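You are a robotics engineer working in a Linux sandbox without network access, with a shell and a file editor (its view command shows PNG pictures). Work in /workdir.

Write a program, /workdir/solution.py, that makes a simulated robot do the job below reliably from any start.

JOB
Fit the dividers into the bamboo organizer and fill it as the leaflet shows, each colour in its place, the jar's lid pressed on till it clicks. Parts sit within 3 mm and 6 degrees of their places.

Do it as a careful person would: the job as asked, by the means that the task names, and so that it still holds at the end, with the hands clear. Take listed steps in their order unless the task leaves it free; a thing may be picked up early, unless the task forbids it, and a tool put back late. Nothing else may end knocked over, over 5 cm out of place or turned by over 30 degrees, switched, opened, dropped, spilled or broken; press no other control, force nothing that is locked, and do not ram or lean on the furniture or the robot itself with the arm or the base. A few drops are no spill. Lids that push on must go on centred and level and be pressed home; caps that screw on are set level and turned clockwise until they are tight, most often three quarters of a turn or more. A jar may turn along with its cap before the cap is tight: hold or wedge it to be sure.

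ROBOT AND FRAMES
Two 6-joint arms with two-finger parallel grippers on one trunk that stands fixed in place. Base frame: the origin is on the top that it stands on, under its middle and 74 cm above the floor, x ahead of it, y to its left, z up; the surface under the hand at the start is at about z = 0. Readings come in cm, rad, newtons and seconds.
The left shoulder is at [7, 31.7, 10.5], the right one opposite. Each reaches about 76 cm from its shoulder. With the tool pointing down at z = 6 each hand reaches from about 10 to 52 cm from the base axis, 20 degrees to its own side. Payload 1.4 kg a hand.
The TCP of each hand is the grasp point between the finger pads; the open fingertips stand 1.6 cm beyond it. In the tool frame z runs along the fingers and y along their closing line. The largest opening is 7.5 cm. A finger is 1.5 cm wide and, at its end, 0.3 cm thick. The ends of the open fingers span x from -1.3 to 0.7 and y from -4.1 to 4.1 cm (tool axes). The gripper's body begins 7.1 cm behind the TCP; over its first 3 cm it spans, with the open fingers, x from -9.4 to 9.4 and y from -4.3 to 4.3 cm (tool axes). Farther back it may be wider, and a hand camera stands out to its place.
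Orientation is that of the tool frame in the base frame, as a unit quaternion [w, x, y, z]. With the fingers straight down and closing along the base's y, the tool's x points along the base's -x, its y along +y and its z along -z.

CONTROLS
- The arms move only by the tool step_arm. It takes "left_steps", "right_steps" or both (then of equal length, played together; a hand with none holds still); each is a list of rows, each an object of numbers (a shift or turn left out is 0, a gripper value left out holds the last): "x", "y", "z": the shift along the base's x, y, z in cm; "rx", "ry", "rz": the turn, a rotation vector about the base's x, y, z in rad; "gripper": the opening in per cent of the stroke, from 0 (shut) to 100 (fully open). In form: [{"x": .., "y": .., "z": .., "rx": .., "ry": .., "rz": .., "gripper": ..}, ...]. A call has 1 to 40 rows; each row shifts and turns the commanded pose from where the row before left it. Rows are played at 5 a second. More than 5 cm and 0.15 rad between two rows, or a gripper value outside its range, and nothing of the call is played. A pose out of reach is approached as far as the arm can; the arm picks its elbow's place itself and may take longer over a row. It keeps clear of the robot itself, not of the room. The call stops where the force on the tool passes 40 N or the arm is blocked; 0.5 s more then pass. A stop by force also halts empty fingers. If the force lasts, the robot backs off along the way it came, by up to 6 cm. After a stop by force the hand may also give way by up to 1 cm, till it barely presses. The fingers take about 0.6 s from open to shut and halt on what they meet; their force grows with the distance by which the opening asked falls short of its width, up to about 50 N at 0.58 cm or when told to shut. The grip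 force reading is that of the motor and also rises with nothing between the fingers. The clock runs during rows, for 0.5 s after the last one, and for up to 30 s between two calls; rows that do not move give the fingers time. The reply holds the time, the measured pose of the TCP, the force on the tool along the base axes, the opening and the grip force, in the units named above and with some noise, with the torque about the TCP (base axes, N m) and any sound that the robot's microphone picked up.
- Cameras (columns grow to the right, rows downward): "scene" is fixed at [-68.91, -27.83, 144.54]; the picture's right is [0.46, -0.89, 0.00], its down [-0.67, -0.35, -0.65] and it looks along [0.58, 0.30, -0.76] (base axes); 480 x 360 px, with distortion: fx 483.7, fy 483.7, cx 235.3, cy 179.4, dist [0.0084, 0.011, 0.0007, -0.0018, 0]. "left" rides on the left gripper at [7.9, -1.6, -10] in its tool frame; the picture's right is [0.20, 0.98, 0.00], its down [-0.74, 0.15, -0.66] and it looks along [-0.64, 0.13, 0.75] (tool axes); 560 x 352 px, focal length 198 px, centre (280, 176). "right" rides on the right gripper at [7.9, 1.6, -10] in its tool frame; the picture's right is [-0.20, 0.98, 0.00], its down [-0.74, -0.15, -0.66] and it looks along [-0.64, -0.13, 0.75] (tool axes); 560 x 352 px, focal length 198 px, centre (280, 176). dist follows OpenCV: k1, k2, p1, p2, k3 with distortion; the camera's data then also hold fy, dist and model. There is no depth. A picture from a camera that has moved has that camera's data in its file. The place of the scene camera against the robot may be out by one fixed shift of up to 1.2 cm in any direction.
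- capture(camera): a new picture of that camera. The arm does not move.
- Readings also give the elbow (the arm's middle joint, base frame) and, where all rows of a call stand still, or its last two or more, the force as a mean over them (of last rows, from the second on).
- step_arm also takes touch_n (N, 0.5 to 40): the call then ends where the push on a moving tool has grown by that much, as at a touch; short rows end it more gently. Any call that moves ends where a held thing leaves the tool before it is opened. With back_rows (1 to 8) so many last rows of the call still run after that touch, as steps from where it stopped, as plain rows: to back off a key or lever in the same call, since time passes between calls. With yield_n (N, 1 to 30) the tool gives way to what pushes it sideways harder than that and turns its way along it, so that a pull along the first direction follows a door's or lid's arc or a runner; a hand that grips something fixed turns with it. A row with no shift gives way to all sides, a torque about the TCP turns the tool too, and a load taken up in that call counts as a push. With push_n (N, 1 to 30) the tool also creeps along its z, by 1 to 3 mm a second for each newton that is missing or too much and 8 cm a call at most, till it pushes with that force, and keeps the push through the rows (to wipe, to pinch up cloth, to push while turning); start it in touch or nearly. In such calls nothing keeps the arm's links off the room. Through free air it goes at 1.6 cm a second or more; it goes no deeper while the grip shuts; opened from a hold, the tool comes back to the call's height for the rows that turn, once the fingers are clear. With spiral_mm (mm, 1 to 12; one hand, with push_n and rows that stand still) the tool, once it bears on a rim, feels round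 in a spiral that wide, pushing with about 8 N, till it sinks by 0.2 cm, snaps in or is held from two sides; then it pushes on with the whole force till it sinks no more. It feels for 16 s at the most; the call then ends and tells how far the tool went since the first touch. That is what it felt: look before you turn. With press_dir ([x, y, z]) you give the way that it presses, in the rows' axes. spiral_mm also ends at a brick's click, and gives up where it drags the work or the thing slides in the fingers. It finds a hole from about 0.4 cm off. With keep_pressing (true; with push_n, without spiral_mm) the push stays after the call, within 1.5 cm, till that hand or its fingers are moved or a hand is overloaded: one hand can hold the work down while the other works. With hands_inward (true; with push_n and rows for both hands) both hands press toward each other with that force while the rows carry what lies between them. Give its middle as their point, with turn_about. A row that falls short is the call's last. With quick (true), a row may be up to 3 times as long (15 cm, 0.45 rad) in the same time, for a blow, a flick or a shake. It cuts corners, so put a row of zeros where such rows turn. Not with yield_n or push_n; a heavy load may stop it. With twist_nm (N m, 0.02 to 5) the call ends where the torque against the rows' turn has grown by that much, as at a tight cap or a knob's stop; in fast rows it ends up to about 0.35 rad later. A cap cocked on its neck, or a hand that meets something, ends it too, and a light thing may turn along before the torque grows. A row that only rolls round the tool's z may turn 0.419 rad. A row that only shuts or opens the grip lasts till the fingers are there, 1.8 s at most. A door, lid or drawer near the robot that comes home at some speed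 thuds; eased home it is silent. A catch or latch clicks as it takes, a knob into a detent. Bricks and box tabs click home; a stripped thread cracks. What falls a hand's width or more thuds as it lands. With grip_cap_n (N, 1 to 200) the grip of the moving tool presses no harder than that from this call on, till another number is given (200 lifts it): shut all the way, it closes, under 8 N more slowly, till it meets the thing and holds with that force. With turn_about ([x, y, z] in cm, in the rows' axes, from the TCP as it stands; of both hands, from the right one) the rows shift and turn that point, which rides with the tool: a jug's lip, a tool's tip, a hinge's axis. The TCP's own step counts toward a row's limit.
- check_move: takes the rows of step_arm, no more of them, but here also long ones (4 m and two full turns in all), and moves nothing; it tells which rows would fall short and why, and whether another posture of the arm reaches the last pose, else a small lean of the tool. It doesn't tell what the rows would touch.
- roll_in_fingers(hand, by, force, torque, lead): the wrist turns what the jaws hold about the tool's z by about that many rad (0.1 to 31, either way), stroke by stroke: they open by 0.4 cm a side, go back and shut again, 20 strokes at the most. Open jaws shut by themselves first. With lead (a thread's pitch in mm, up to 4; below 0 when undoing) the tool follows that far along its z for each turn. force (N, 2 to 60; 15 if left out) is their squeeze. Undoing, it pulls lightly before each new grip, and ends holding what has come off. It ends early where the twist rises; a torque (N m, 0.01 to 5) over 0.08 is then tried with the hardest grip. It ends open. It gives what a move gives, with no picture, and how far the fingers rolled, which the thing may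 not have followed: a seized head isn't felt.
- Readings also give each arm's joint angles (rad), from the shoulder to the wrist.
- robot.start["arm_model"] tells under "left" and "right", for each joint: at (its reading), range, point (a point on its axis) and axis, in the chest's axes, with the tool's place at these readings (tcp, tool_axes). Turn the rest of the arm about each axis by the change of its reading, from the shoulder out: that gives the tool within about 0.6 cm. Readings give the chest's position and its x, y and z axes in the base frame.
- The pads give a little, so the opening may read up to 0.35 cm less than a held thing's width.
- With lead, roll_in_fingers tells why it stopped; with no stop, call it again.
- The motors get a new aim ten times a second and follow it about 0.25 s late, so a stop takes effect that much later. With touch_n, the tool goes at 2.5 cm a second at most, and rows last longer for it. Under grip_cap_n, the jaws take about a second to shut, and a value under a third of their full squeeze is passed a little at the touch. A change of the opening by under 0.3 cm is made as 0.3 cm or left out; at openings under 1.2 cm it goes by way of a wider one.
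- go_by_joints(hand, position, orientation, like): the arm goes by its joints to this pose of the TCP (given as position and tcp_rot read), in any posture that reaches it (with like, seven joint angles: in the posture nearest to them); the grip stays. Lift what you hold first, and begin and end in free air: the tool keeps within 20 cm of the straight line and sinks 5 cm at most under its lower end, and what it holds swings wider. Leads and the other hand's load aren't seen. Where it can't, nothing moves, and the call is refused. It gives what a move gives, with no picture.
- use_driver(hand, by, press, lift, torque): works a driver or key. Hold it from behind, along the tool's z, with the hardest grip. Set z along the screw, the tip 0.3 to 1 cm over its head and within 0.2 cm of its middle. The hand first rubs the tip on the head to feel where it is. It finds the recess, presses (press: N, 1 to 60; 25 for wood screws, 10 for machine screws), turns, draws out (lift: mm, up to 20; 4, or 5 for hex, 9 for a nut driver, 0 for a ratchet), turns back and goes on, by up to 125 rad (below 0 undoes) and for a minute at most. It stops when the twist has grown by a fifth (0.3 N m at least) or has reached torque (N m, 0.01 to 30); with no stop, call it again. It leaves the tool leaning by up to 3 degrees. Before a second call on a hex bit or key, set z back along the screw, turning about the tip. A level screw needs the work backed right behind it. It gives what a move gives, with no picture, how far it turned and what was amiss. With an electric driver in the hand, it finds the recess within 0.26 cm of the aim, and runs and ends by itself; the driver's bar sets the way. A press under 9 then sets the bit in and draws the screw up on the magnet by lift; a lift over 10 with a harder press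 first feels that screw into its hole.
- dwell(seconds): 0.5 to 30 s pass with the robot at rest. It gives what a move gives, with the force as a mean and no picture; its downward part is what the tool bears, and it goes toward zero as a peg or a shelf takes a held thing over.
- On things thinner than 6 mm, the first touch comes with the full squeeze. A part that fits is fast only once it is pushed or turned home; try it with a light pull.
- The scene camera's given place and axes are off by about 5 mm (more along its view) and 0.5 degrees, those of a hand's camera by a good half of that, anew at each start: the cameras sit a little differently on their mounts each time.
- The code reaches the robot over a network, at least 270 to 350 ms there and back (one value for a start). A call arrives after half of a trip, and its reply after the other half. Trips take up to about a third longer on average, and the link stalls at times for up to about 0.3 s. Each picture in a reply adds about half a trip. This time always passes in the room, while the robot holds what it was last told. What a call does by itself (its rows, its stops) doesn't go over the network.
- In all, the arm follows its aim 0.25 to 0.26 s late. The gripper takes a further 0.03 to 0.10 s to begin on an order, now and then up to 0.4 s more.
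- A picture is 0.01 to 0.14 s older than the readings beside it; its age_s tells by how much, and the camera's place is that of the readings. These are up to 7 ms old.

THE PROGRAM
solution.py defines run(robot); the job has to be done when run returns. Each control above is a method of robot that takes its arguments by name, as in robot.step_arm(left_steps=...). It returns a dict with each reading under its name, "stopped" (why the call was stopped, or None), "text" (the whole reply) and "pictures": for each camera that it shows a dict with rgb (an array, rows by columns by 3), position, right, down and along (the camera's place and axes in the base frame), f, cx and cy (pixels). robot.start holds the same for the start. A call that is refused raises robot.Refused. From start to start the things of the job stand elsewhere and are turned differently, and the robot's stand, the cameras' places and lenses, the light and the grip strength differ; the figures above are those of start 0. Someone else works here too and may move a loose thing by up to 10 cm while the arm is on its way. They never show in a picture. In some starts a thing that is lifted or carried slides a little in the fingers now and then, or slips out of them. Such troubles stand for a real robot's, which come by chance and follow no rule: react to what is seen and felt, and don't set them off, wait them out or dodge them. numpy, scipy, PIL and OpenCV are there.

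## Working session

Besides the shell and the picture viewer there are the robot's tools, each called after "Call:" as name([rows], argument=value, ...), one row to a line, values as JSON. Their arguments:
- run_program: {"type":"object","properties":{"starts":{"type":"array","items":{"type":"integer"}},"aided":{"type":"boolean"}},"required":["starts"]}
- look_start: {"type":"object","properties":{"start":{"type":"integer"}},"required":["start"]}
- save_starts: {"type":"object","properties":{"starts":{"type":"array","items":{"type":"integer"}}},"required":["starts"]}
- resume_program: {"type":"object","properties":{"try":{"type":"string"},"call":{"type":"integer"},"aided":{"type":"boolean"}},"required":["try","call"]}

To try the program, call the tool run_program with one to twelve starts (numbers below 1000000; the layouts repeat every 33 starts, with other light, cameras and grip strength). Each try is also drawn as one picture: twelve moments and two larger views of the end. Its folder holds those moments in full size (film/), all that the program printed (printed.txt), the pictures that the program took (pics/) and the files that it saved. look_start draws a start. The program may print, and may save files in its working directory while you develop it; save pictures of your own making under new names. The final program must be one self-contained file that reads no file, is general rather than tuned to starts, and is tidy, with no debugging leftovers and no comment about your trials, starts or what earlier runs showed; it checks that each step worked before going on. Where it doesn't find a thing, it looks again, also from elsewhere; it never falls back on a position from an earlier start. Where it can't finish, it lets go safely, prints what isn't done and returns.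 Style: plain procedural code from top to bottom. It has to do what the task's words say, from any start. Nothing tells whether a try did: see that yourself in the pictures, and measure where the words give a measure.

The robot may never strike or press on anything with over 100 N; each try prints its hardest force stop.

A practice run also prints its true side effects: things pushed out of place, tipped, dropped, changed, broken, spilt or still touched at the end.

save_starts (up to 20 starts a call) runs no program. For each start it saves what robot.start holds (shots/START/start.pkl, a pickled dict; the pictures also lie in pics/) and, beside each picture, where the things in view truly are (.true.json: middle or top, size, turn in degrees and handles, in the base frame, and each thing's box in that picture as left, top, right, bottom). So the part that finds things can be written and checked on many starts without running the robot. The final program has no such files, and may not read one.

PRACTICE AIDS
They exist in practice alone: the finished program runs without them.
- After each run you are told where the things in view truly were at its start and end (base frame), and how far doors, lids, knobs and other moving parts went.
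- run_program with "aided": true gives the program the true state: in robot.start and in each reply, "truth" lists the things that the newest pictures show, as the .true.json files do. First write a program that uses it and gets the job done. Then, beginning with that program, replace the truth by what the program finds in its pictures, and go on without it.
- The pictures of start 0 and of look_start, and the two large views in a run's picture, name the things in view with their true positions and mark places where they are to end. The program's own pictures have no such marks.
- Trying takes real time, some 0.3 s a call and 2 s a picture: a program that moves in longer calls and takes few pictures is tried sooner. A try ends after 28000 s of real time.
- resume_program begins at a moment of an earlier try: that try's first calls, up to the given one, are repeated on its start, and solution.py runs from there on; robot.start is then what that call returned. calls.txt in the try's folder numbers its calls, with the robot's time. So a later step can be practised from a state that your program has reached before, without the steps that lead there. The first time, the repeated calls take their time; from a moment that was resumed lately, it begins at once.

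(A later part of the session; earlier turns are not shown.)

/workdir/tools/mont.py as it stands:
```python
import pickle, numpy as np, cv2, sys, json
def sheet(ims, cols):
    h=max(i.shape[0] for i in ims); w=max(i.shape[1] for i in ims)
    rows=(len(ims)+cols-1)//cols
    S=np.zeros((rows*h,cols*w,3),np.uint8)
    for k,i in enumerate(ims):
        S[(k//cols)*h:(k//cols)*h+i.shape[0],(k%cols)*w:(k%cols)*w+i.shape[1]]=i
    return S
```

View /workdir/v/o.png

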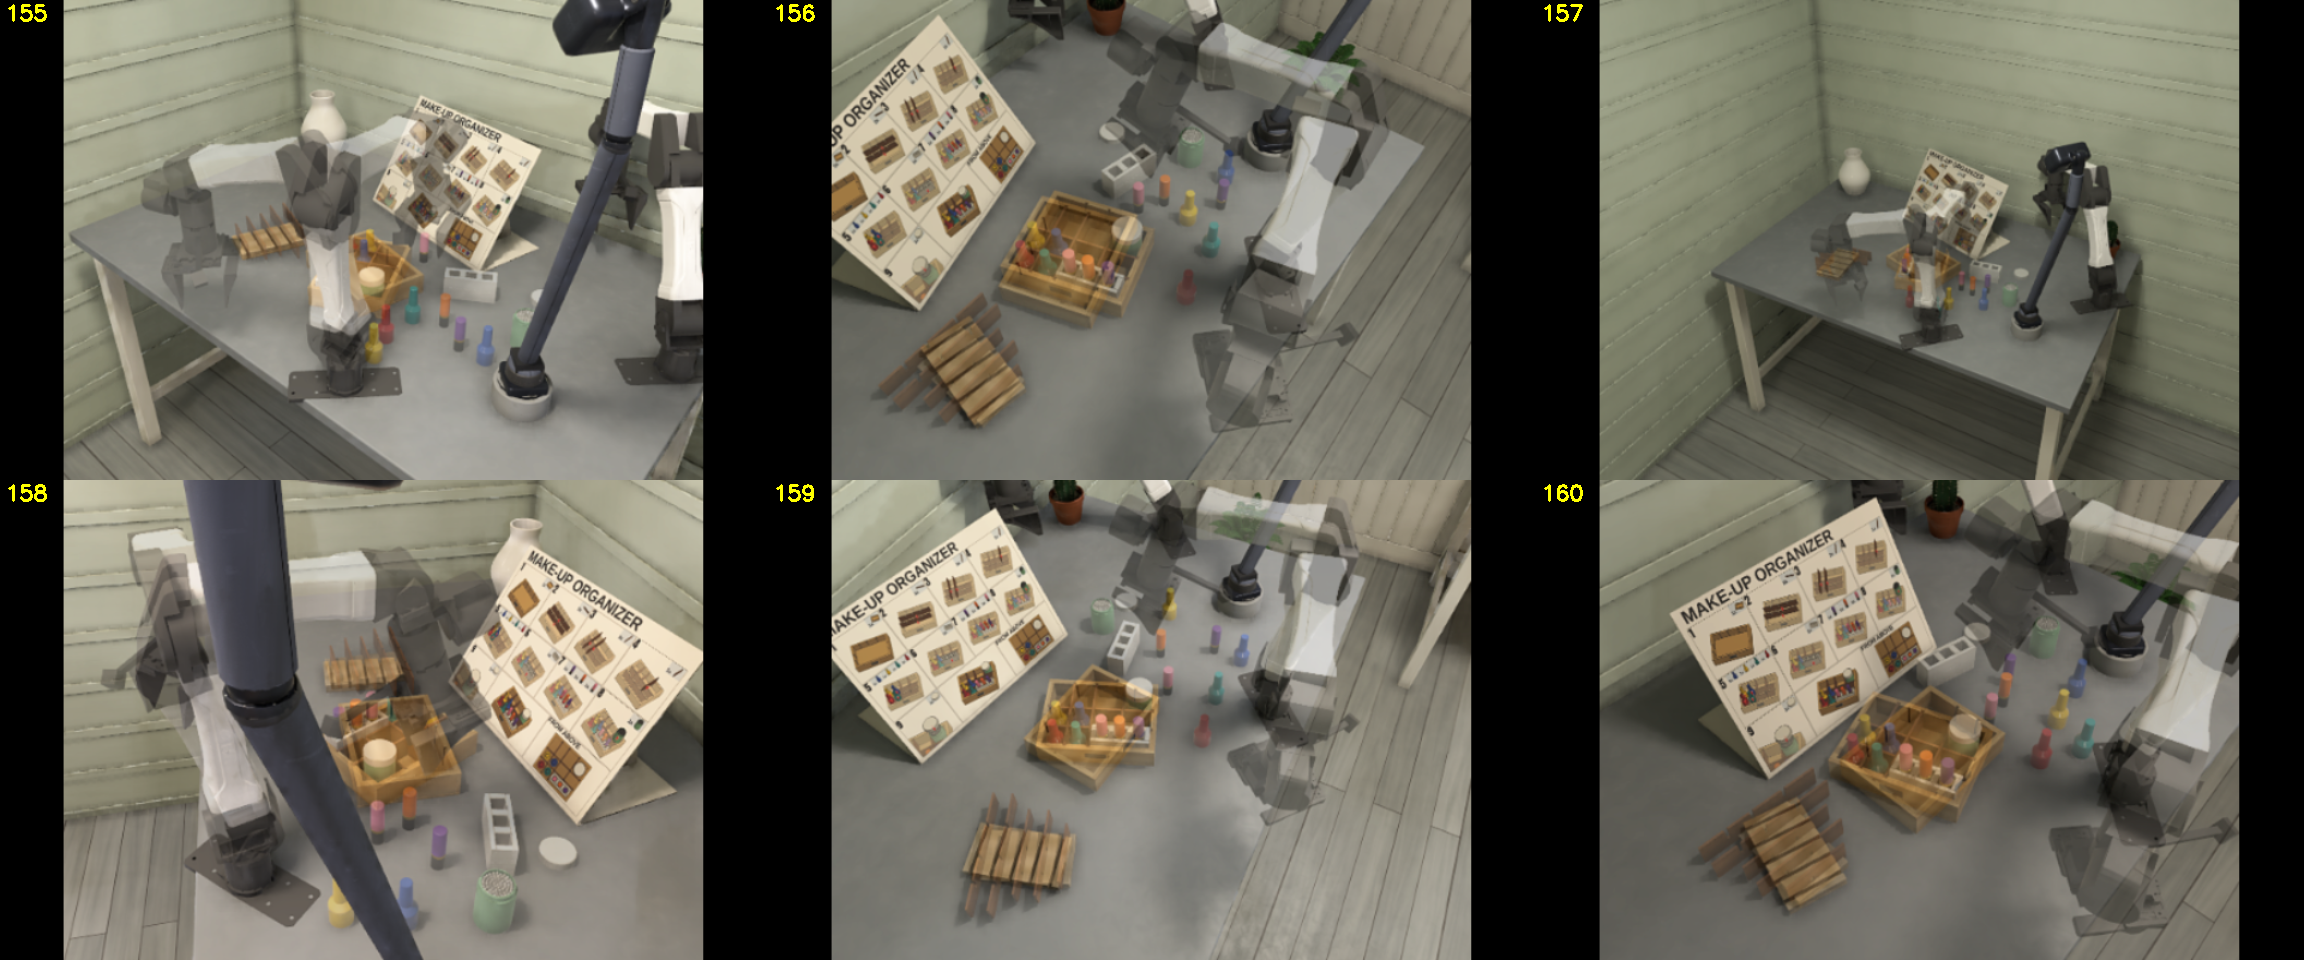

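View /workdir/v/a.png

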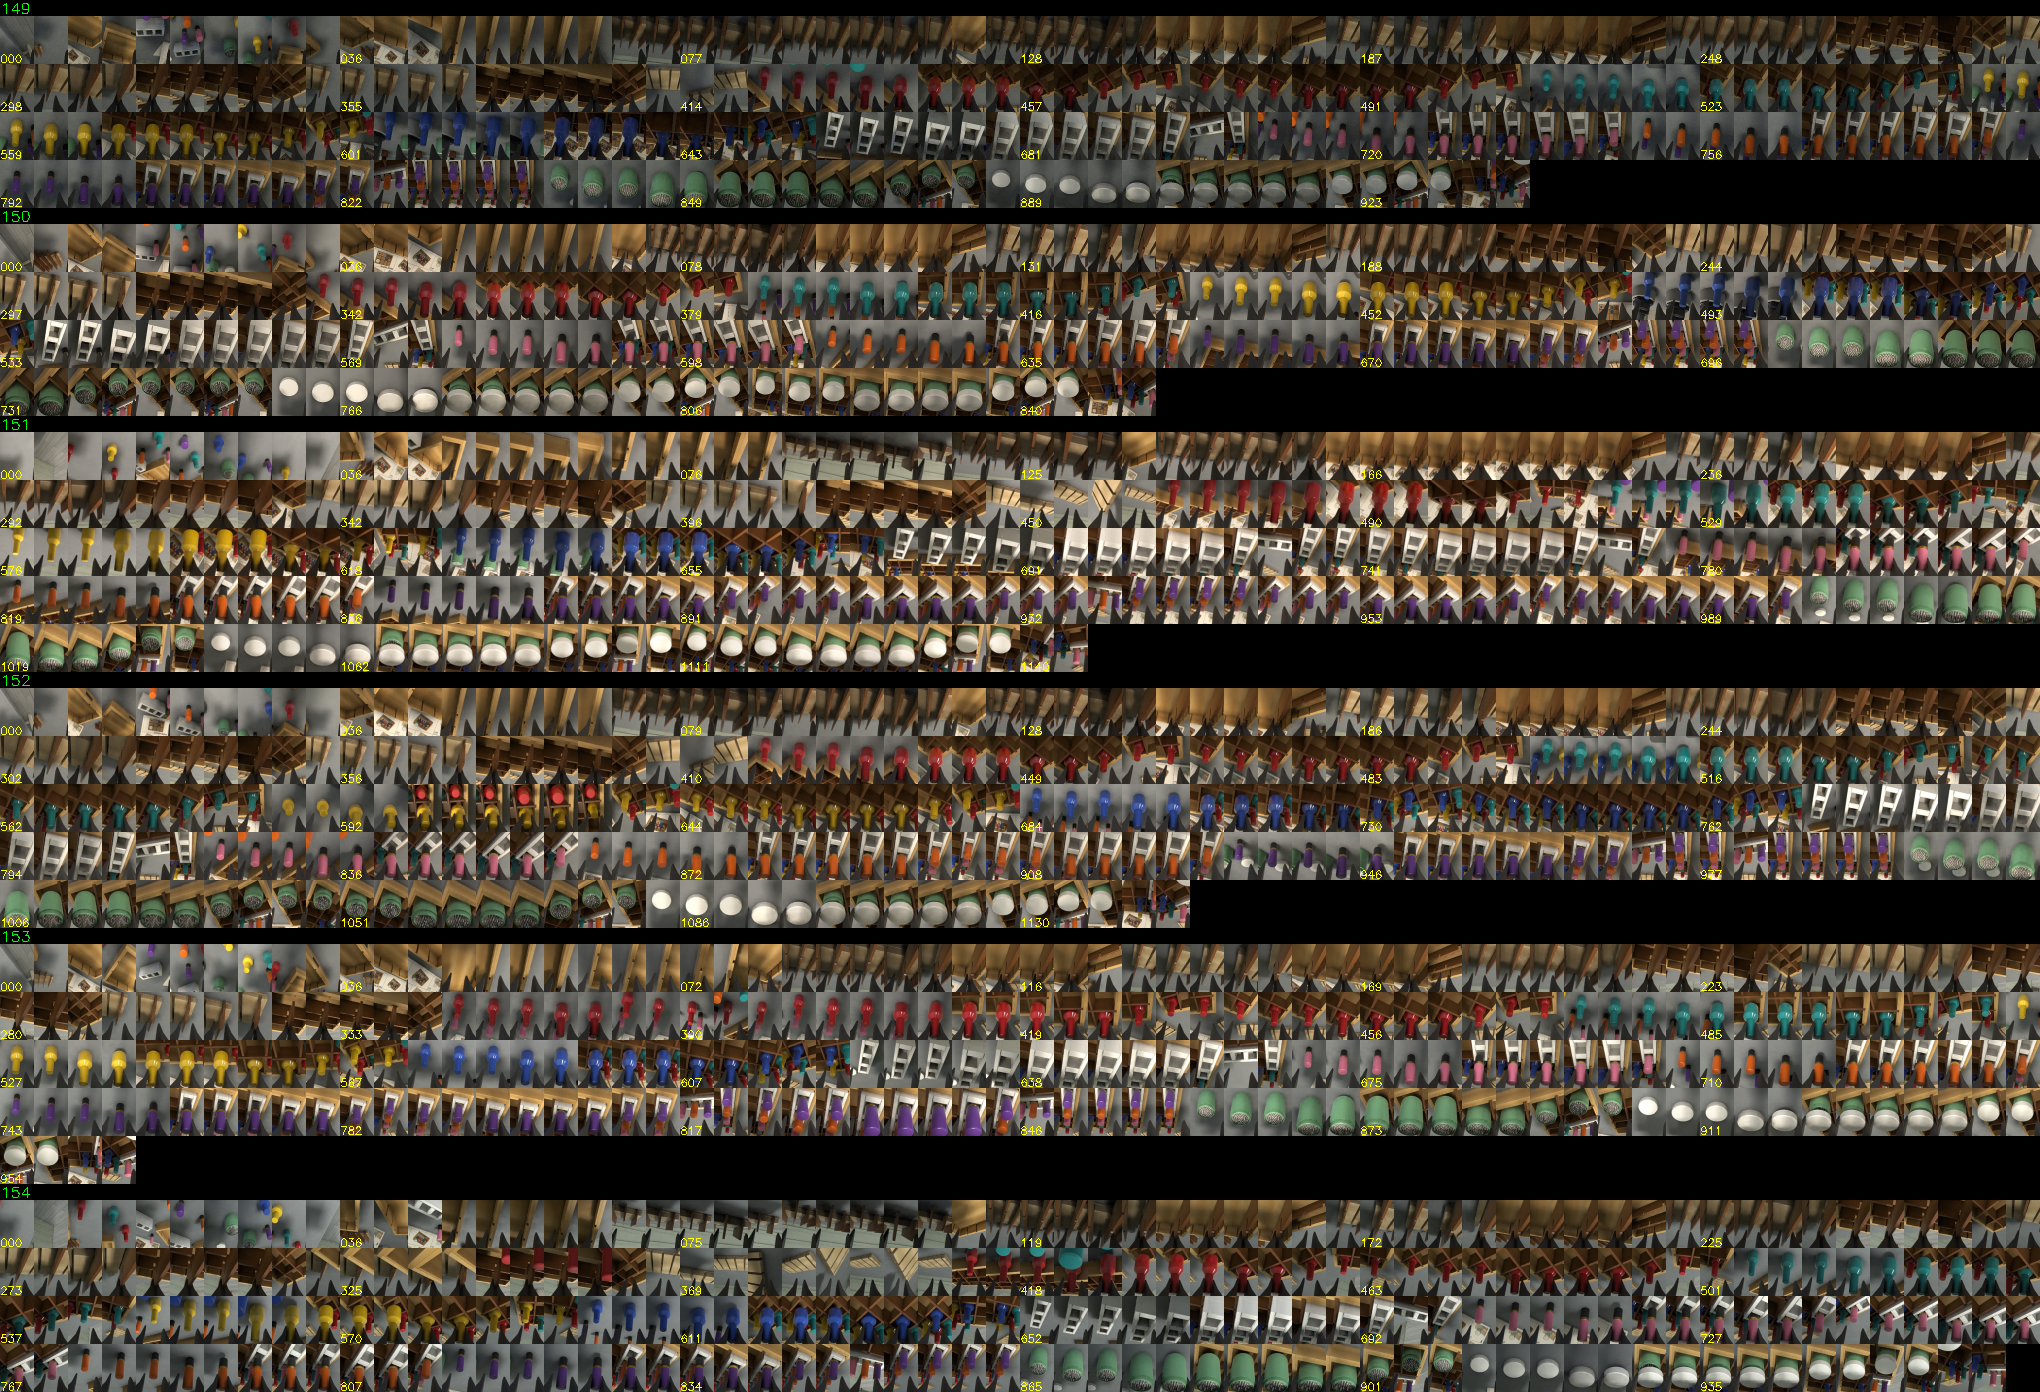

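```bash
cd /workdir; cmp final_054.py solution.py && echo same; cat tools/strip.py; ls runs | tail -15; ls runs/054_start153/pics | awk 'NR>0' | tr '\n' ' ' | head -c 6000; echo; cat runs/054_start153/printed.txt | tail -20
```

```text
same
from mont import *
import glob
rows=[]
for d in sorted(glob.glob(f'/workdir/runs/{sys.argv[1]}_*')):
    fs=sorted(glob.glob(d+'/pics/*_left.png'),key=lambda f:int(f.split('/')[-1].split('_')[0]))
    ims=[]
    for i,f in enumerate(fs):
        im=cv2.resize(cv2.imread(f)[60:200,230:330],(34,48),interpolation=cv2.INTER_AREA)
        if i%10==0: cv2.putText(im,f.split('/')[-1].split('_')[0],(0,46),0,.36,(0,255,255),1)
        ims.append(im)
    s=sheet(ims,60); bar=np.zeros((16,s.shape[1],3),np.uint8); cv2.putText(bar,d[-3:],(0,13),0,.5,(0,255,0),1); rows+= [bar,s]
cv2.imwrite('/workdir/v/a.png',np.vstack(rows))
053_start147
053_start148
054_start149
054_start150
054_start151
054_start152
054_start153
054_start154
055_start155
055_start156
055_start157
055_start158
055_start159
055_start160
ends.txt
000_left.json 000_left.png 000_right.json 000_right.png 000_scene.json 000_scene.png 003_left.json 003_left.png 007_left.json 007_left.png 011_left.json 011_left.png 014_left.json 014_left.png 018_left.json 018_left.png 021_left.json 021_left.png 025_left.json 025_left.png 028_left.json 028_left.png 032_left.json 032_left.png 036_left.json 036_left.png 040_left.json 040_left.png 043_left.json 043_left.png 048_left.json 048_left.png 052_left.json 052_left.png 053_left.json 053_left.png 056_left.json 056_left.png 064_left.json 064_left.png 067_left.json 067_left.png 069_left.json 069_left.png 072_left.json 072_left.png 078_left.json 078_left.png 083_left.json 083_left.png 089_left.json 089_left.png 092_left.json 092_left.png 094_left.json 094_left.png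 097_left.json 097_left.png 103_left.json 103_left.png 107_left.json 107_left.png 110_left.json 110_left.png 116_left.json 116_left.png 130_left.json 130_left.png 143_left.json 143_left.png 148_left.json 148_left.png 151_left.json 151_left.png 154_left.json 154_left.png 156_left.json 156_left.png 160_left.json 160_left.png 165_left.json 165_left.png 167_left.json 167_left.png 169_left.json 169_left.png 181_left.json 181_left.png 194_left.json 194_left.png 200_left.json 200_left.png 203_left.json 203_left.png 206_left.json 206_left.png 208_left.json 208_left.png 214_left.json 214_left.png 218_left.json 218_left.png 220_left.json 220_left.png 223_left.json 223_left.png 236_left.json 236_left.png 250_left.json 250_left.png 255_left.json 255_left.png 259_left.json 259_left.png 260_left.json 260_left.png 262_left.json 262_left.png 269_left.json 269_left.png 274_left.json 274_left.png 277_left.json 277_left.png 280_left.json 280_left.png 292_left.json 292_left.png 306_left.json 306_left.png 311_left.json 311_left.png 314_left.json 314_left.png 316_left.json 316_left.png 318_left.json 318_left.png 323_left.json 323_left.png 327_left.json 327_left.png 330_left.json 330_left.png 333_left.json 333_left.png 345_left.json 345_left.png 358_left.json 358_left.png 363_left.json 363_left.png 367_left.json 367_left.png 369_left.json 369_left.png 372_left.json 372_left.png 376_left.json 376_left.png 383_left.json 383_left.png 386_left.json 386_left.png 390_left.json 390_left.png 393_left.json 393_left.png 396_left.json 396_left.png 401_left.json 401_left.png 404_left.json 404_left.png 405_left.json 405_left.png 407_left.json 407_left.png 411_left.json 411_left.png 415_left.json 415_left.png 417_left.json 417_left.png 419_left.json 419_left.png 427_left.json 427_left.png 429_left.json 429_left.png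 435_left.json 435_left.png 438_left.json 438_left.png 441_left.json 441_left.png 446_left.json 446_left.png 449_left.json 449_left.png 450_left.json 450_left.png 452_left.json 452_left.png 456_left.json 456_left.png 457_left.json 457_left.png 460_left.json 460_left.png 464_left.json 464_left.png 467_left.json 467_left.png 470_left.json 470_left.png 475_left.json 475_left.png 479_left.json 479_left.png 480_left.json 480_left.png 482_left.json 482_left.png 485_left.json 485_left.png 489_left.json 489_left.png 491_left.json 491_left.png 496_left.json 496_left.png 506_left.json 506_left.png 508_left.json 508_left.png 512_left.json 512_left.png 515_left.json 515_left.png 518_left.json 518_left.png 524_left.json 524_left.png 527_left.json 527_left.png 528_left.json 528_left.png 530_left.json 530_left.png 533_left.json 533_left.png 537_left.json 537_left.png 539_left.json 539_left.png 543_left.json 543_left.png 554_left.json 554_left.png 556_left.json 556_left.png 564_left.json 564_left.png 567_left.json 567_left.png 570_left.json 570_left.png 577_left.json 577_left.png 580_left.json 580_left.png 581_left.json 581_left.png 583_left.json 583_left.png 586_left.json 586_left.png 590_left.json 590_left.png 592_left.json 592_left.png 594_left.json 594_left.png 607_left.json 607_left.png 609_left.json 609_left.png 612_left.json 612_left.png 615_left.json 615_left.png 618_left.json 618_left.png 623_left.json 623_left.png 626_left.json 626_left.png 627_left.json 627_left.png 629_left.json 629_left.png 633_left.json 633_left.png 638_left.json 638_left.png 640_left.json 640_left.png 642_left.json 642_left.png 653_left.json 653_left.png 655_left.json 655_left.png 658_left.json 658_left.png 661_left.json 661_left.png 664_left.json 664_left.png 669_left.json 669_left.png 673_left.json 673_left.png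 675_left.json 675_left.png 678_left.json 678_left.png 681_left.json 681_left.png 684_left.json 684_left.png 686_left.json 686_left.png 689_left.json 689_left.png 694_left.json 694_left.png 697_left.json 697_left.png 701_left.json 701_left.png 706_left.json 706_left.png 710_left.json 710_left.png 711_left.json 711_left.png 713_left.json 713_left.png 717_left.json 717_left.png 721_left.json 721_left.png 723_left.json 723_left.png 725_left.json 725_left.png 731_left.json 731_left.png 733_left.json 733_left.png 738_left.json 738_left.png 743_left.json 743_left.png 746_left.json 746_left.png 747_left.json 747_left.png 750_left.json 750_left.png 754_left.json 754_left.png 758_left.json 758_left.png 760_left.json 760_left.png 762_left.json 762_left.png 768_left.json 768_left.png 774_left.json 774_left.png 782_left.json 782_left.png 787_left.json 787_left.png 790_left.json 790_left.png 791_left.json 791_left.png 793_left.json 793_left.png 798_left.json 798_left.png 799_left.json 799_left.png 804_left.json 804_left.png 813_left.json 813_left.png 814_left.json 814_left.png 817_left.json 817_left.png 820_left.json 820_left.png 825_left.json 825_left.png 828_left.json 828_left.png 829_left.json 829_left.png 831_left.json 831_left.png 834_left.json 834_left.png 835_left.json 835_left.png 837_left.json 837_left.png 842_left.json 842_left.png 846_left.json 846_left.png 849_left.json 849_left.png 850_left.json 850_left.png 851_left.json 851_left.png 852_left.json 852_left.png 857_left.json 857_left.png 860_left.json 860_left.png 861_left.json 861_left.png 864_left.json 864_left.png 869_left.json 869_left.png 87
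All parts are in place.
```

```bash
cd /workdir/tools; python3 strip.py 055; ls -la v/a.png ../v/a.png 2>/dev/null
```

```text
-rw-r--r-- 1 agent agent 4465866 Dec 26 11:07 ../v/a.png
```

View /workdir/v/a.png

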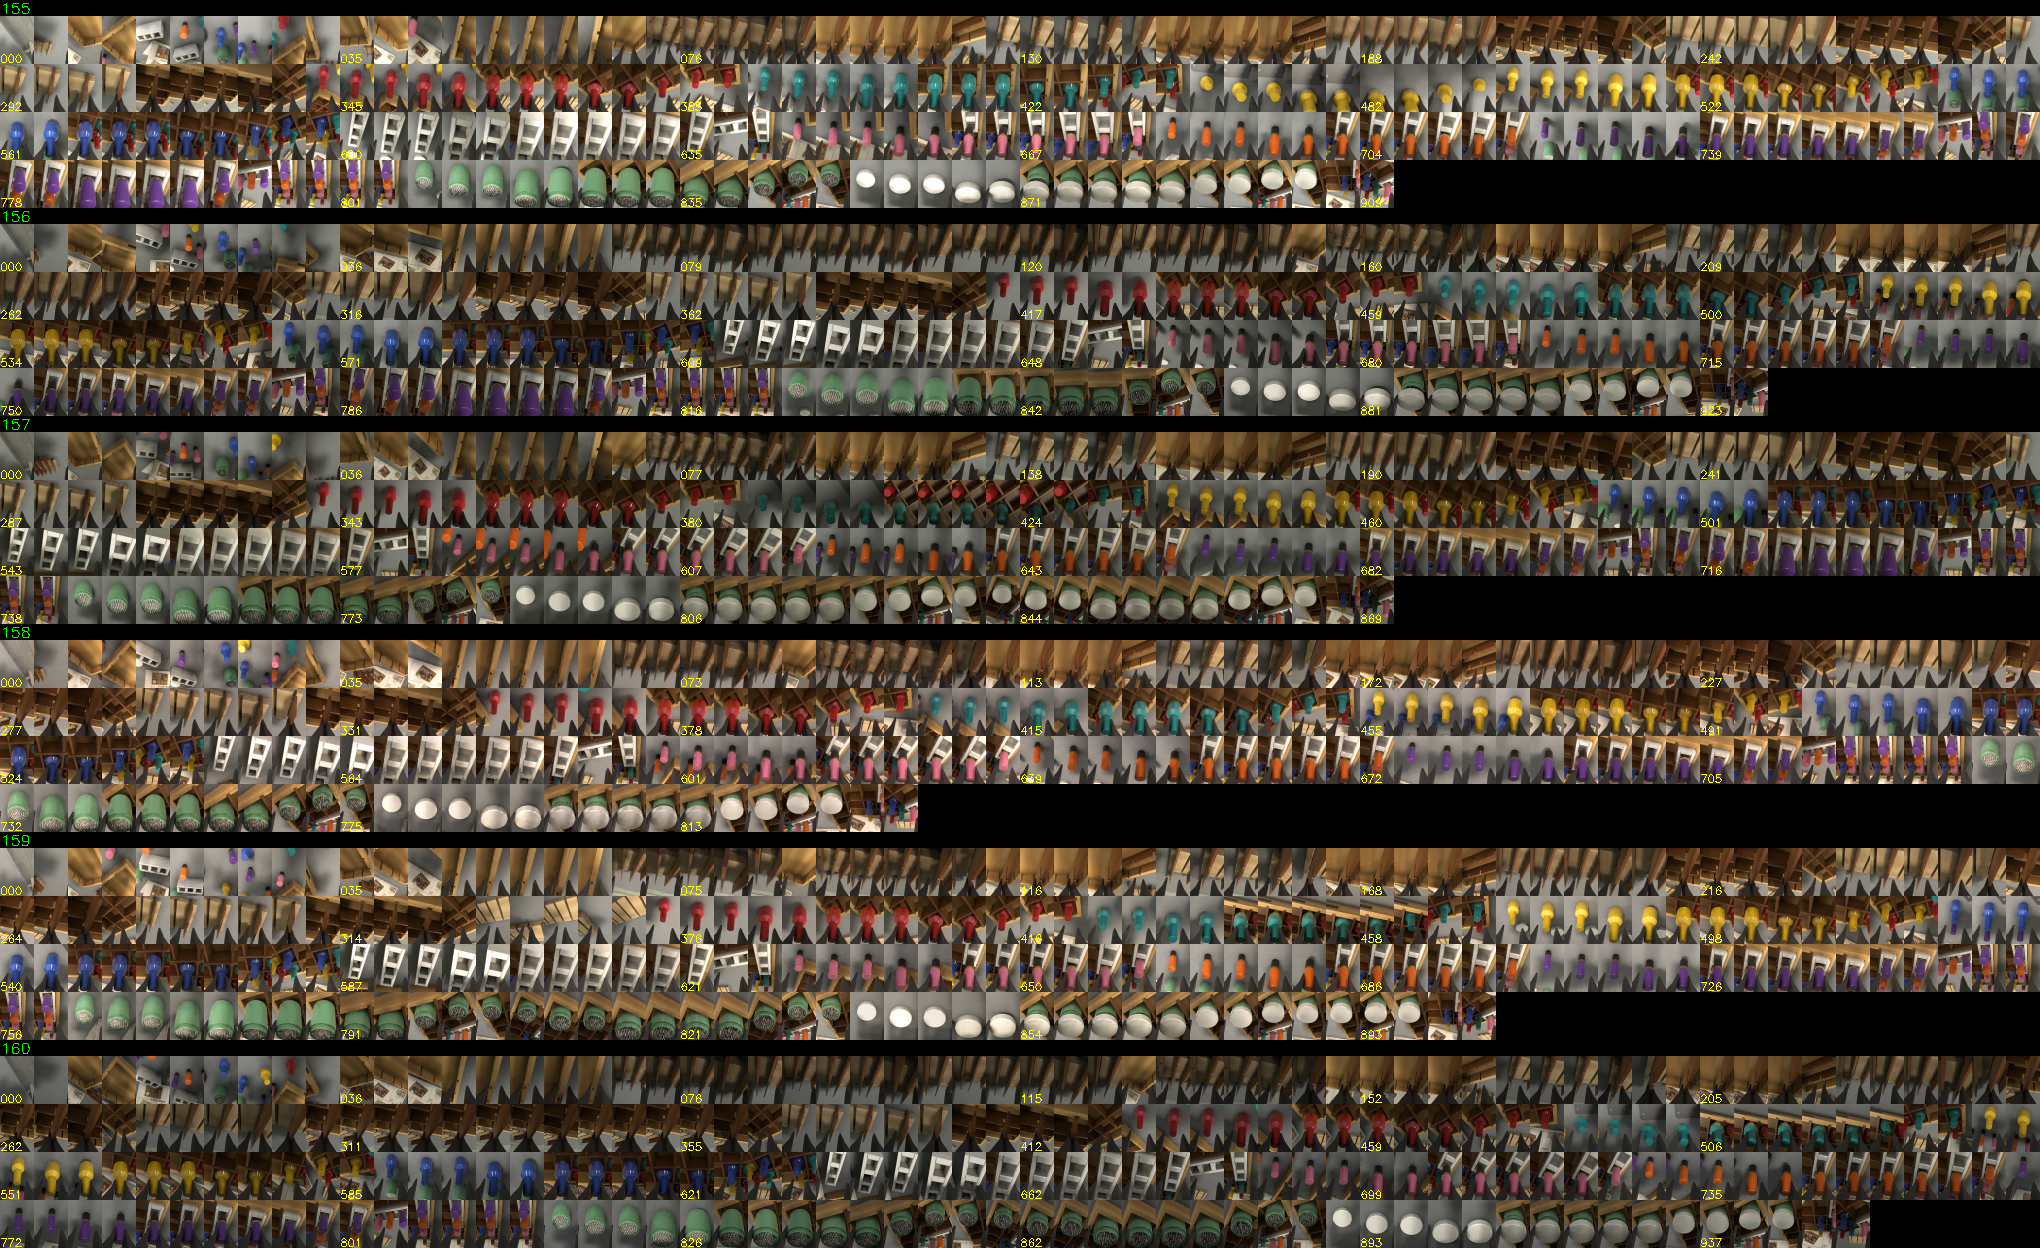

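```bash
cd /workdir; python3 - <<'E'
import cv2,numpy as np
ids=[363,367,369,372,376,383,386,390,393,396,401,404]
ims=[]
for i in ids:
    im=cv2.imread(f'runs/054_start153/pics/{i:03d}_left.png'); cv2.putText(im,str(i),(5,25),0,.8,(0,255,255),2); ims.append(im)
cv2.imwrite('v/b.png',np.vstack([np.hstack(ims[r*3:r*3+3]) for r in range(4)]))
E
sed -n '360,408p' runs/054_start153/calls.txt | cut -c1-220; cat runs/ends.txt | tail -5 | cut -c1-300
```

```text
360 574.4 s capture
361 575.1 s capture
362 577.5 s step_arm
363 577.8 s capture
364 581.4 s step_arm
365 583.2 s step_arm
366 583.5 s capture
367 584.4 s check_move
368 593.2 s step_arm
369 594.8 s step_arm
370 595.2 s capture
371 596.7 s step_arm
372 597.0 s capture
373 598.6 s step_arm
374 598.9 s capture
375 600.8 s step_arm
376 602.2 s step_arm
377 603.6 s step_arm
378 605.0 s step_arm
379 606.5 s step_arm
380 607.9 s step_arm
381 609.3 s step_arm
382 609.6 s capture
383 611.2 s step_arm
384 611.5 s capture
385 613.1 s step_arm
386 614.1 s step_arm
387 615.7 s step_arm
388 617.9 s step_arm
389 618.2 s capture
390 619.1 s check_move
391 624.4 s step_arm
392 624.7 s capture
393 625.5 s check_move
394 630.8 s step_arm
395 631.1 s capture
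396 631.9 s check_move
397 633.1 s step_arm
398 633.4 s check_move
399 636.3 s step_arm
400 636.6 s capture
401 637.6 s check_move
402 639.0 s step_arm
403 639.4 s capture
404 640.3 s capture
405 643.0 s step_arm
406 643.2 s capture
407 646.3 s step_arm
408 647.3 s step_arm
156;39.5 22.1 2.3 153;39.0 20.8 2.5 153;40.9 24.8 2.5 154;40.8 21.5 2.5 -117;44.8 19.5 2.5 -116;34.5 21.9 2.5 -116;49.1 23.0 4.5;45.2 25.2 4.5;47.1 19.2 4.5;43.1 21.2 4.5;38.0 28.7 3.2 153;41.1 27.2 6.9;38.1 28.7 6.9;35.0 30.2 6.9;31.1 21.5 4.0;31.1 21.5 7.4
157(jar-from-lid);38.9 22.7 2.3 152;38.2 21.4 2.5 152;40.3 25.3 2.5 152;40.2 22.0 2.5 -118;44.1 19.9 2.5 -118;33.9 22.6 2.5 -118;48.4 23.4 4.5;44.6 25.7 4.5;46.3 19.6 4.5;42.5 21.6 4.5;37.6 29.4 3.2 152;40.5 27.7 6.9;37.6 29.3 6.9;34.6 31.0 6.9;30.3 22.3 4.0;30.3 22.3 7.4
158;39.1 27.1 2.3 163;38.7 25.8 2.5 163;40.0 30.0 2.5 163;40.5 26.7 2.5 -107;44.7 25.4 2.5 -107;34.2 26.2 2.5 -107;48.3 29.8 4.5;44.1 31.2 4.5;47.1 25.6 4.5;42.8 26.8 4.5;36.5 33.4 3.2 163;39.6 32.4 6.9;36.4 33.4 6.9;33.2 34.4 6.9;30.8 25.0 4.0;30.8 25.0 7.4
159;40.4 23.7 2.3 158;39.9 22.4 2.5 158;41.6 26.5 2.5 158;41.8 23.2 2.5 -112;45.8 21.5 2.5 -112;35.5 23.1 2.5 -112;49.8 25.4 4.5;45.8 27.3 4.5;48.1 21.4 4.5;44.0 23.1 4.5;38.2 30.2 3.2 157;41.3 28.9 6.9;38.3 30.2 6.9;35.1 31.5 6.9;32.0 22.6 4.0;32.0 22.6 7.4
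160;40.3 22.5 2.3 153;39.7 21.2 2.5 153;41.7 25.1 2.5 153;41.6 21.9 2.5 -117;45.5 19.9 2.5 -117;35.3 22.2 2.5 -117;49.8 23.5 4.5;46.0 25.5 4.5;47.9 19.6 4.5;43.9 21.6 4.5;38.6 29.2 3.2 153;41.6 27.7 6.9;38.7 29.2 6.9;35.6 30.7 6.9;31.9 21.9 4.0;31.9 21.9 7.4
```

View /workdir/v/b.png

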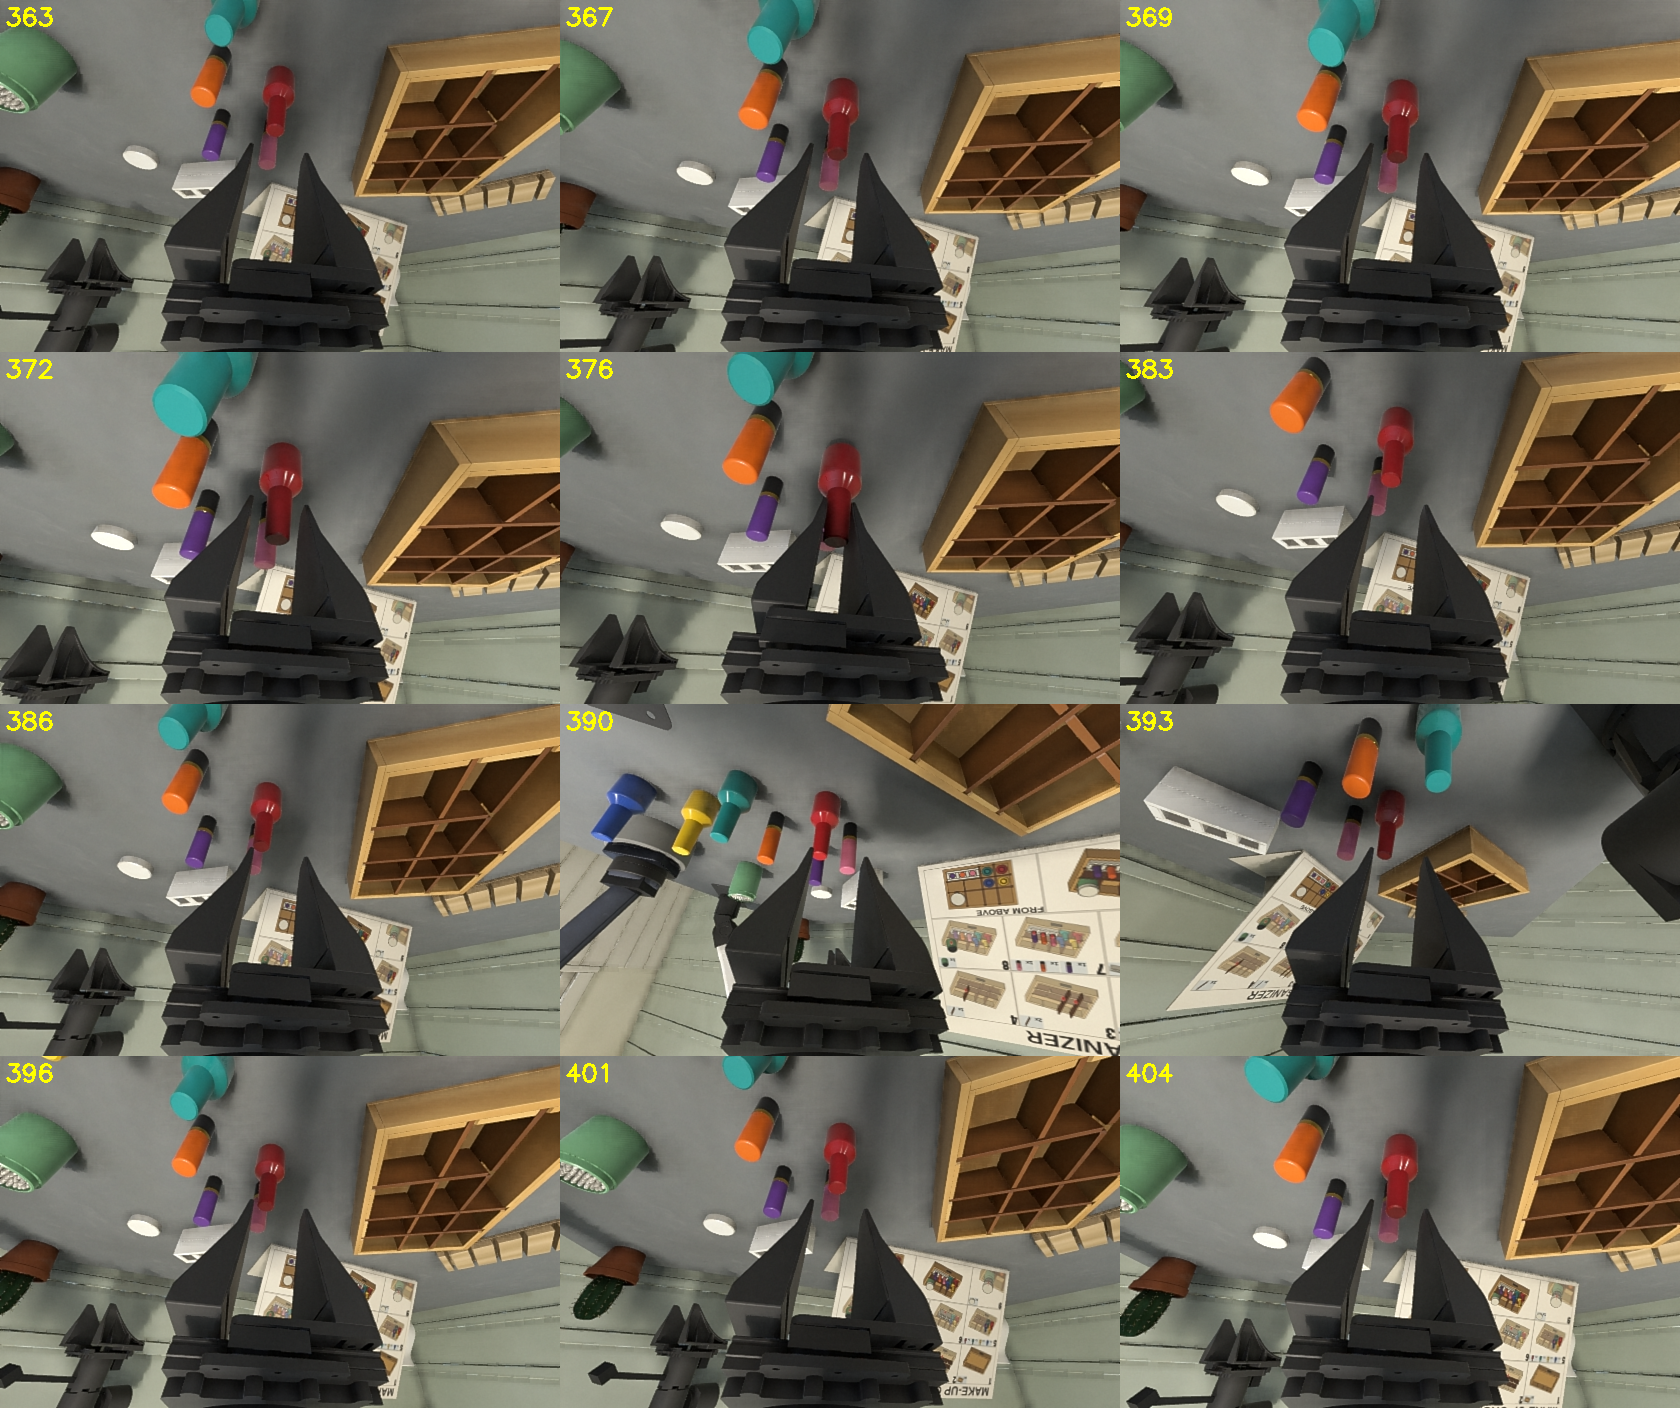

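```bash
cd /workdir; python3 - <<'E'
import cv2,numpy as np,glob
fs=sorted(glob.glob('runs/055_start155/pics/*_left.png'),key=lambda f:int(f.split('/')[-1].split('_')[0]))
ids=[int(f.split('/')[-1].split('_')[0]) for f in fs]
sel=[i for i in ids if 455<=i<=515][:16]
print(sel)
ims=[]
for i in sel:
    im=cv2.imread(f'runs/055_start155/pics/{i:03d}_left.png'); cv2.putText(im,str(i),(5,25),0,.8,(0,255,255),2); ims.append(im)
while len(ims)%4: ims.append(np.zeros_like(ims[0]))
cv2.imwrite('v/b.png',np.vstack([np.hstack(ims[r*4:r*4+4]) for r in range(len(ims)//4)]))
E
ls runs/055_start155; cat runs/055_start155/printed.txt; grep -n "def " solution.py | sed -n 1,200p | tr '\n' ' '
```

```text
[469, 472, 473, 475, 478, 482, 487, 495, 500, 505, 508, 509, 512]
calls.txt
film
film.png
pics
printed.txt
solution.py
All parts are in place.
40:def pose(x=0.0, y=0.0, z=0.0, yaw=0.0, pitch=0.0, roll=0.0): 51:def tool_pose(x, y, z, heading, tilt): 56:def inverse(T): 60:def carry(T, points): 65:def from_twist(twist): 72:def to_twist(T): 76:def adjoint(T): 82:def difference(start, goal): 88:def shifted(T, step): 95:def raised(T, height): 99:def apart(start, goals): 104:def yaw_of(T): 108:def wrap(angle): 112:def norm(vectors): 116:def unit(vectors): 120:def combinations(*choices): 135:def links_of(joints): 147:def joints_for(tools): 164:def room_of(joints): 171:def joint_screws(joints): 179:def solid(corners, colour): 192:def box(xs, ys, zs, colour): 196:def drum(profile, colour, x=0.0, y=0.0): 203:def between(low, high, cuts, width): 209:def shape(parts): 223:def organizer_shape(): 235:def divider_shape(length, notches, notched_on_top): 243:def rack_shape(): 249:def stand_shape(): 257:def polish_shape(colour): 262:def lipstick_shape(colour): 267:def jar_shape(): 273:def finger_shape(side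): 344:def start_estimates(start): 371:def read_pose(reply): 377:def camera_pose(picture): 384:def note_reply(reply): 392:def note_reading(reading): 404:def work_out_arm(): 409:def place_of(name): 418:def relative(name, other): 422:def sensitivity(name, other=None): 435:def uncertainty(name, other=None): 440:def set_frame(name, parent, local, spread): 449:def loosen(name, spread, axes=np.eye(4)): 455:def loosen_on_table(name, shift, turn): 462:def attach(name, parent): 471:def update(name, other, information, twist): 485:def hold_to(name, other, target, spread): 490:def riding_with(name): 502:def project(view, points): 507:def rays_through(view, pixels): 512:def sample(image, pixels): 518:def colour_features(rgb): 525:def colour_likelihoods(features): 534:def make_view(picture): 546:def clear_of_hand(view, fingers): 560:def cast(rays, names): 586:def visible_edges(view, names, spacing=3.0): 636:def edges_after(view, names, twist): 648:def colour_share(view, inner, outer): 657:def colour_step(view, edges, pixels, reach): 667:def search_outline(view, edges, prior): 686:def edge_peaks(view, edges, reach): 703:def pull_to_peaks(rows, offsets, clearness, prior, twists, scales): 718:def fit(view, names): 762:def colour_of_table(pictures): 773:def recall(view): 779:def corners_of(names): 784:def paint_outline(canvas, pixels, value): 788:def unexplained(view, names): 796:def blobs_of(view, names, explained): 811:def best_draw(score, seeds, spread, stages): 822:def match_blob(view, blob, free, corners): 835:    def overlap(pixels): 840:    def score(draws): 849:def match_tops(view, name): 874:def find_leaflet(views): 893:    def score(draws, nearest=22): 913:def find(view, name, bar=0.0): 956:def turn_organizer_right(views, margin=1.0): 972:def turn_lid_right(view): 983:def agrees(result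, share=0.6): 987:def allow_for_moving(name): 997:def colour_cover(view, name, twist): 1010:def fit_if_moved(view, name, result): 1029:def follow(view, name): 1046:def observe(view, closely=(), sought=LOOSE_THINGS): 1066:def fit_fingers(view): 1082:def skin_of(name, frame): 1088:def hand_balls(opening): 1095:def moving_balls(): 1100:def obstacles(leaving_out=None): 1105:def clearance(tools, balls, names, caution=1.5): 1128:def joints_reaching(tools): 1134:def true_tools(joints): 1138:def strain(tools): 1144:def crowding(tools, costs, balls, names): 1153:def shortest_way(states, weights, free): 1172:def way_to(goal, detour): 1191:    def clear(tools): 1222:def row_of(step): 1226:def play(aims): 1237:def send(rows, **options): 1248:def still_holds(): 1252:def eased(count): 1257:def reading_for(tool): 1264:def robot_allows(aims, first): 1271:def clear_of_body(tools): 1279:def slide(goal, pace=1.0): 1286:def travel(goal): 1307:def nudge(step): 1312:def settle(goal, tolerance): 1321:def set_opening(opening): 1325:def take_picture(): 1329:def look(*closely): 1338:def around(radius, azimuth, height, tilt): 1344:def look_at(point, heading, *closely, tilt=12 * DEG): 1366:def grip_at(x, y, z, heading, tilt, roll=0.0): 1371:def part(name, home, place, entry, width, depth): 1409:def seat_of(name): 1413:def wide_for(width): 1417:def narrow_for(width): 1421:def loose_for(width): 1425:def effort(tools, rise): 1430:def ways_to_and_from(tools, rise): 1435:def cost_of_grips(tools, rise, opening, names): 1440:def cost_of_taking(name, grips, opening): 1449:def cost_of_usual_grips(name): 1453:def cost_of_repeating(tools): 1457:def cheapest_grip(name, grips, costs): 1472:def choose_grip(name): 1484:def lowest_point(name): 1488:def over_organizer(name): 1493:def lift_for(name): 1499:def reach_for(name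, grip, opening, rise): 1522:def close_on(name, width, force, narrowest=0.0): 1533:def grasp(name, grip, lift, width=None): 1546:def let_go(): 1570:def tool_over_seat(name, offset): 1575:def off_seat(name): 1582:def turn_on_seat(name): 1586:def forward(name): 1591:def hovering(name): 1595:def slanted(name, stances): 1602:def stance_of(name): 1608:def wiggle(rows, size): 1615:def choose_turn(name): 1632:def line_up(name, offset): 1644:def take_stance(name, offset, stance, rows, sweeps=(0, 0)): 1654:def start_in_grooves(name, offset): 1682:def push(): 1686:def lower(name, offset, bottom): 1704:def press_down(limit, way): 1717:def way_to_middle(name): 1724:def move_to_middle(name, beyond): 1733:def ease_off(): 1740:def touch_down(name, beyond=0.0): 1756:def leave_in_place(name): 1766:def goes_in(name, offset): 1783:def put_in(name): 1805:def centre(name, extra): 1823:def about_base(radius, azimuth, turn): 1828:def polar(T): 1835:def outline_of(name): 1845:def room_on_table(name, places, names): 1854:def known_table(): 1860:def inland(points): 1865:def wall_grips(): 1873:def clamp_grips(): 1885:def effort_for(name, places, rise, costs, names=()): 1896:def cost_of_filling(places): 1908:def cost_of_emptying(places): 1919:def outside_organizer(places, points): 1925:def cost_to_rack(places): 1946:def way_on_table(name, cost_by_turn, cost_by_place=None): 1982:def best_handle(name, way, grips, costs, width): 1987:    def free(tools): 2001:def lead_along(name, way, lift): 2018:def drag(name, *costs_of): 2043:def arrange(): 2049:def make_way_for(name): 2062:def off_its_place(places): 2068:def pushes(): 2087:def outlook(places): 2097:def pushing_postures(): 2110:def best_push(): 2139:def push_rack(): 2155:def put_rack_back(): 2180:def is_there(name): 2184:def filling(name): 2193:def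 weigh_evidence(view, name): 2210:def votes_at(view, pixels, colours): 2214:def support(views, points, colours): 2224:def sighting(views, name, near): 2235:def refined(views, name, place): 2255:def ways_to_rest(name): 2264:def poses_in(views, name, near): 2269:    def best_of(poses, seed, spread, count): 2275:    def anyhow(draws): 
```

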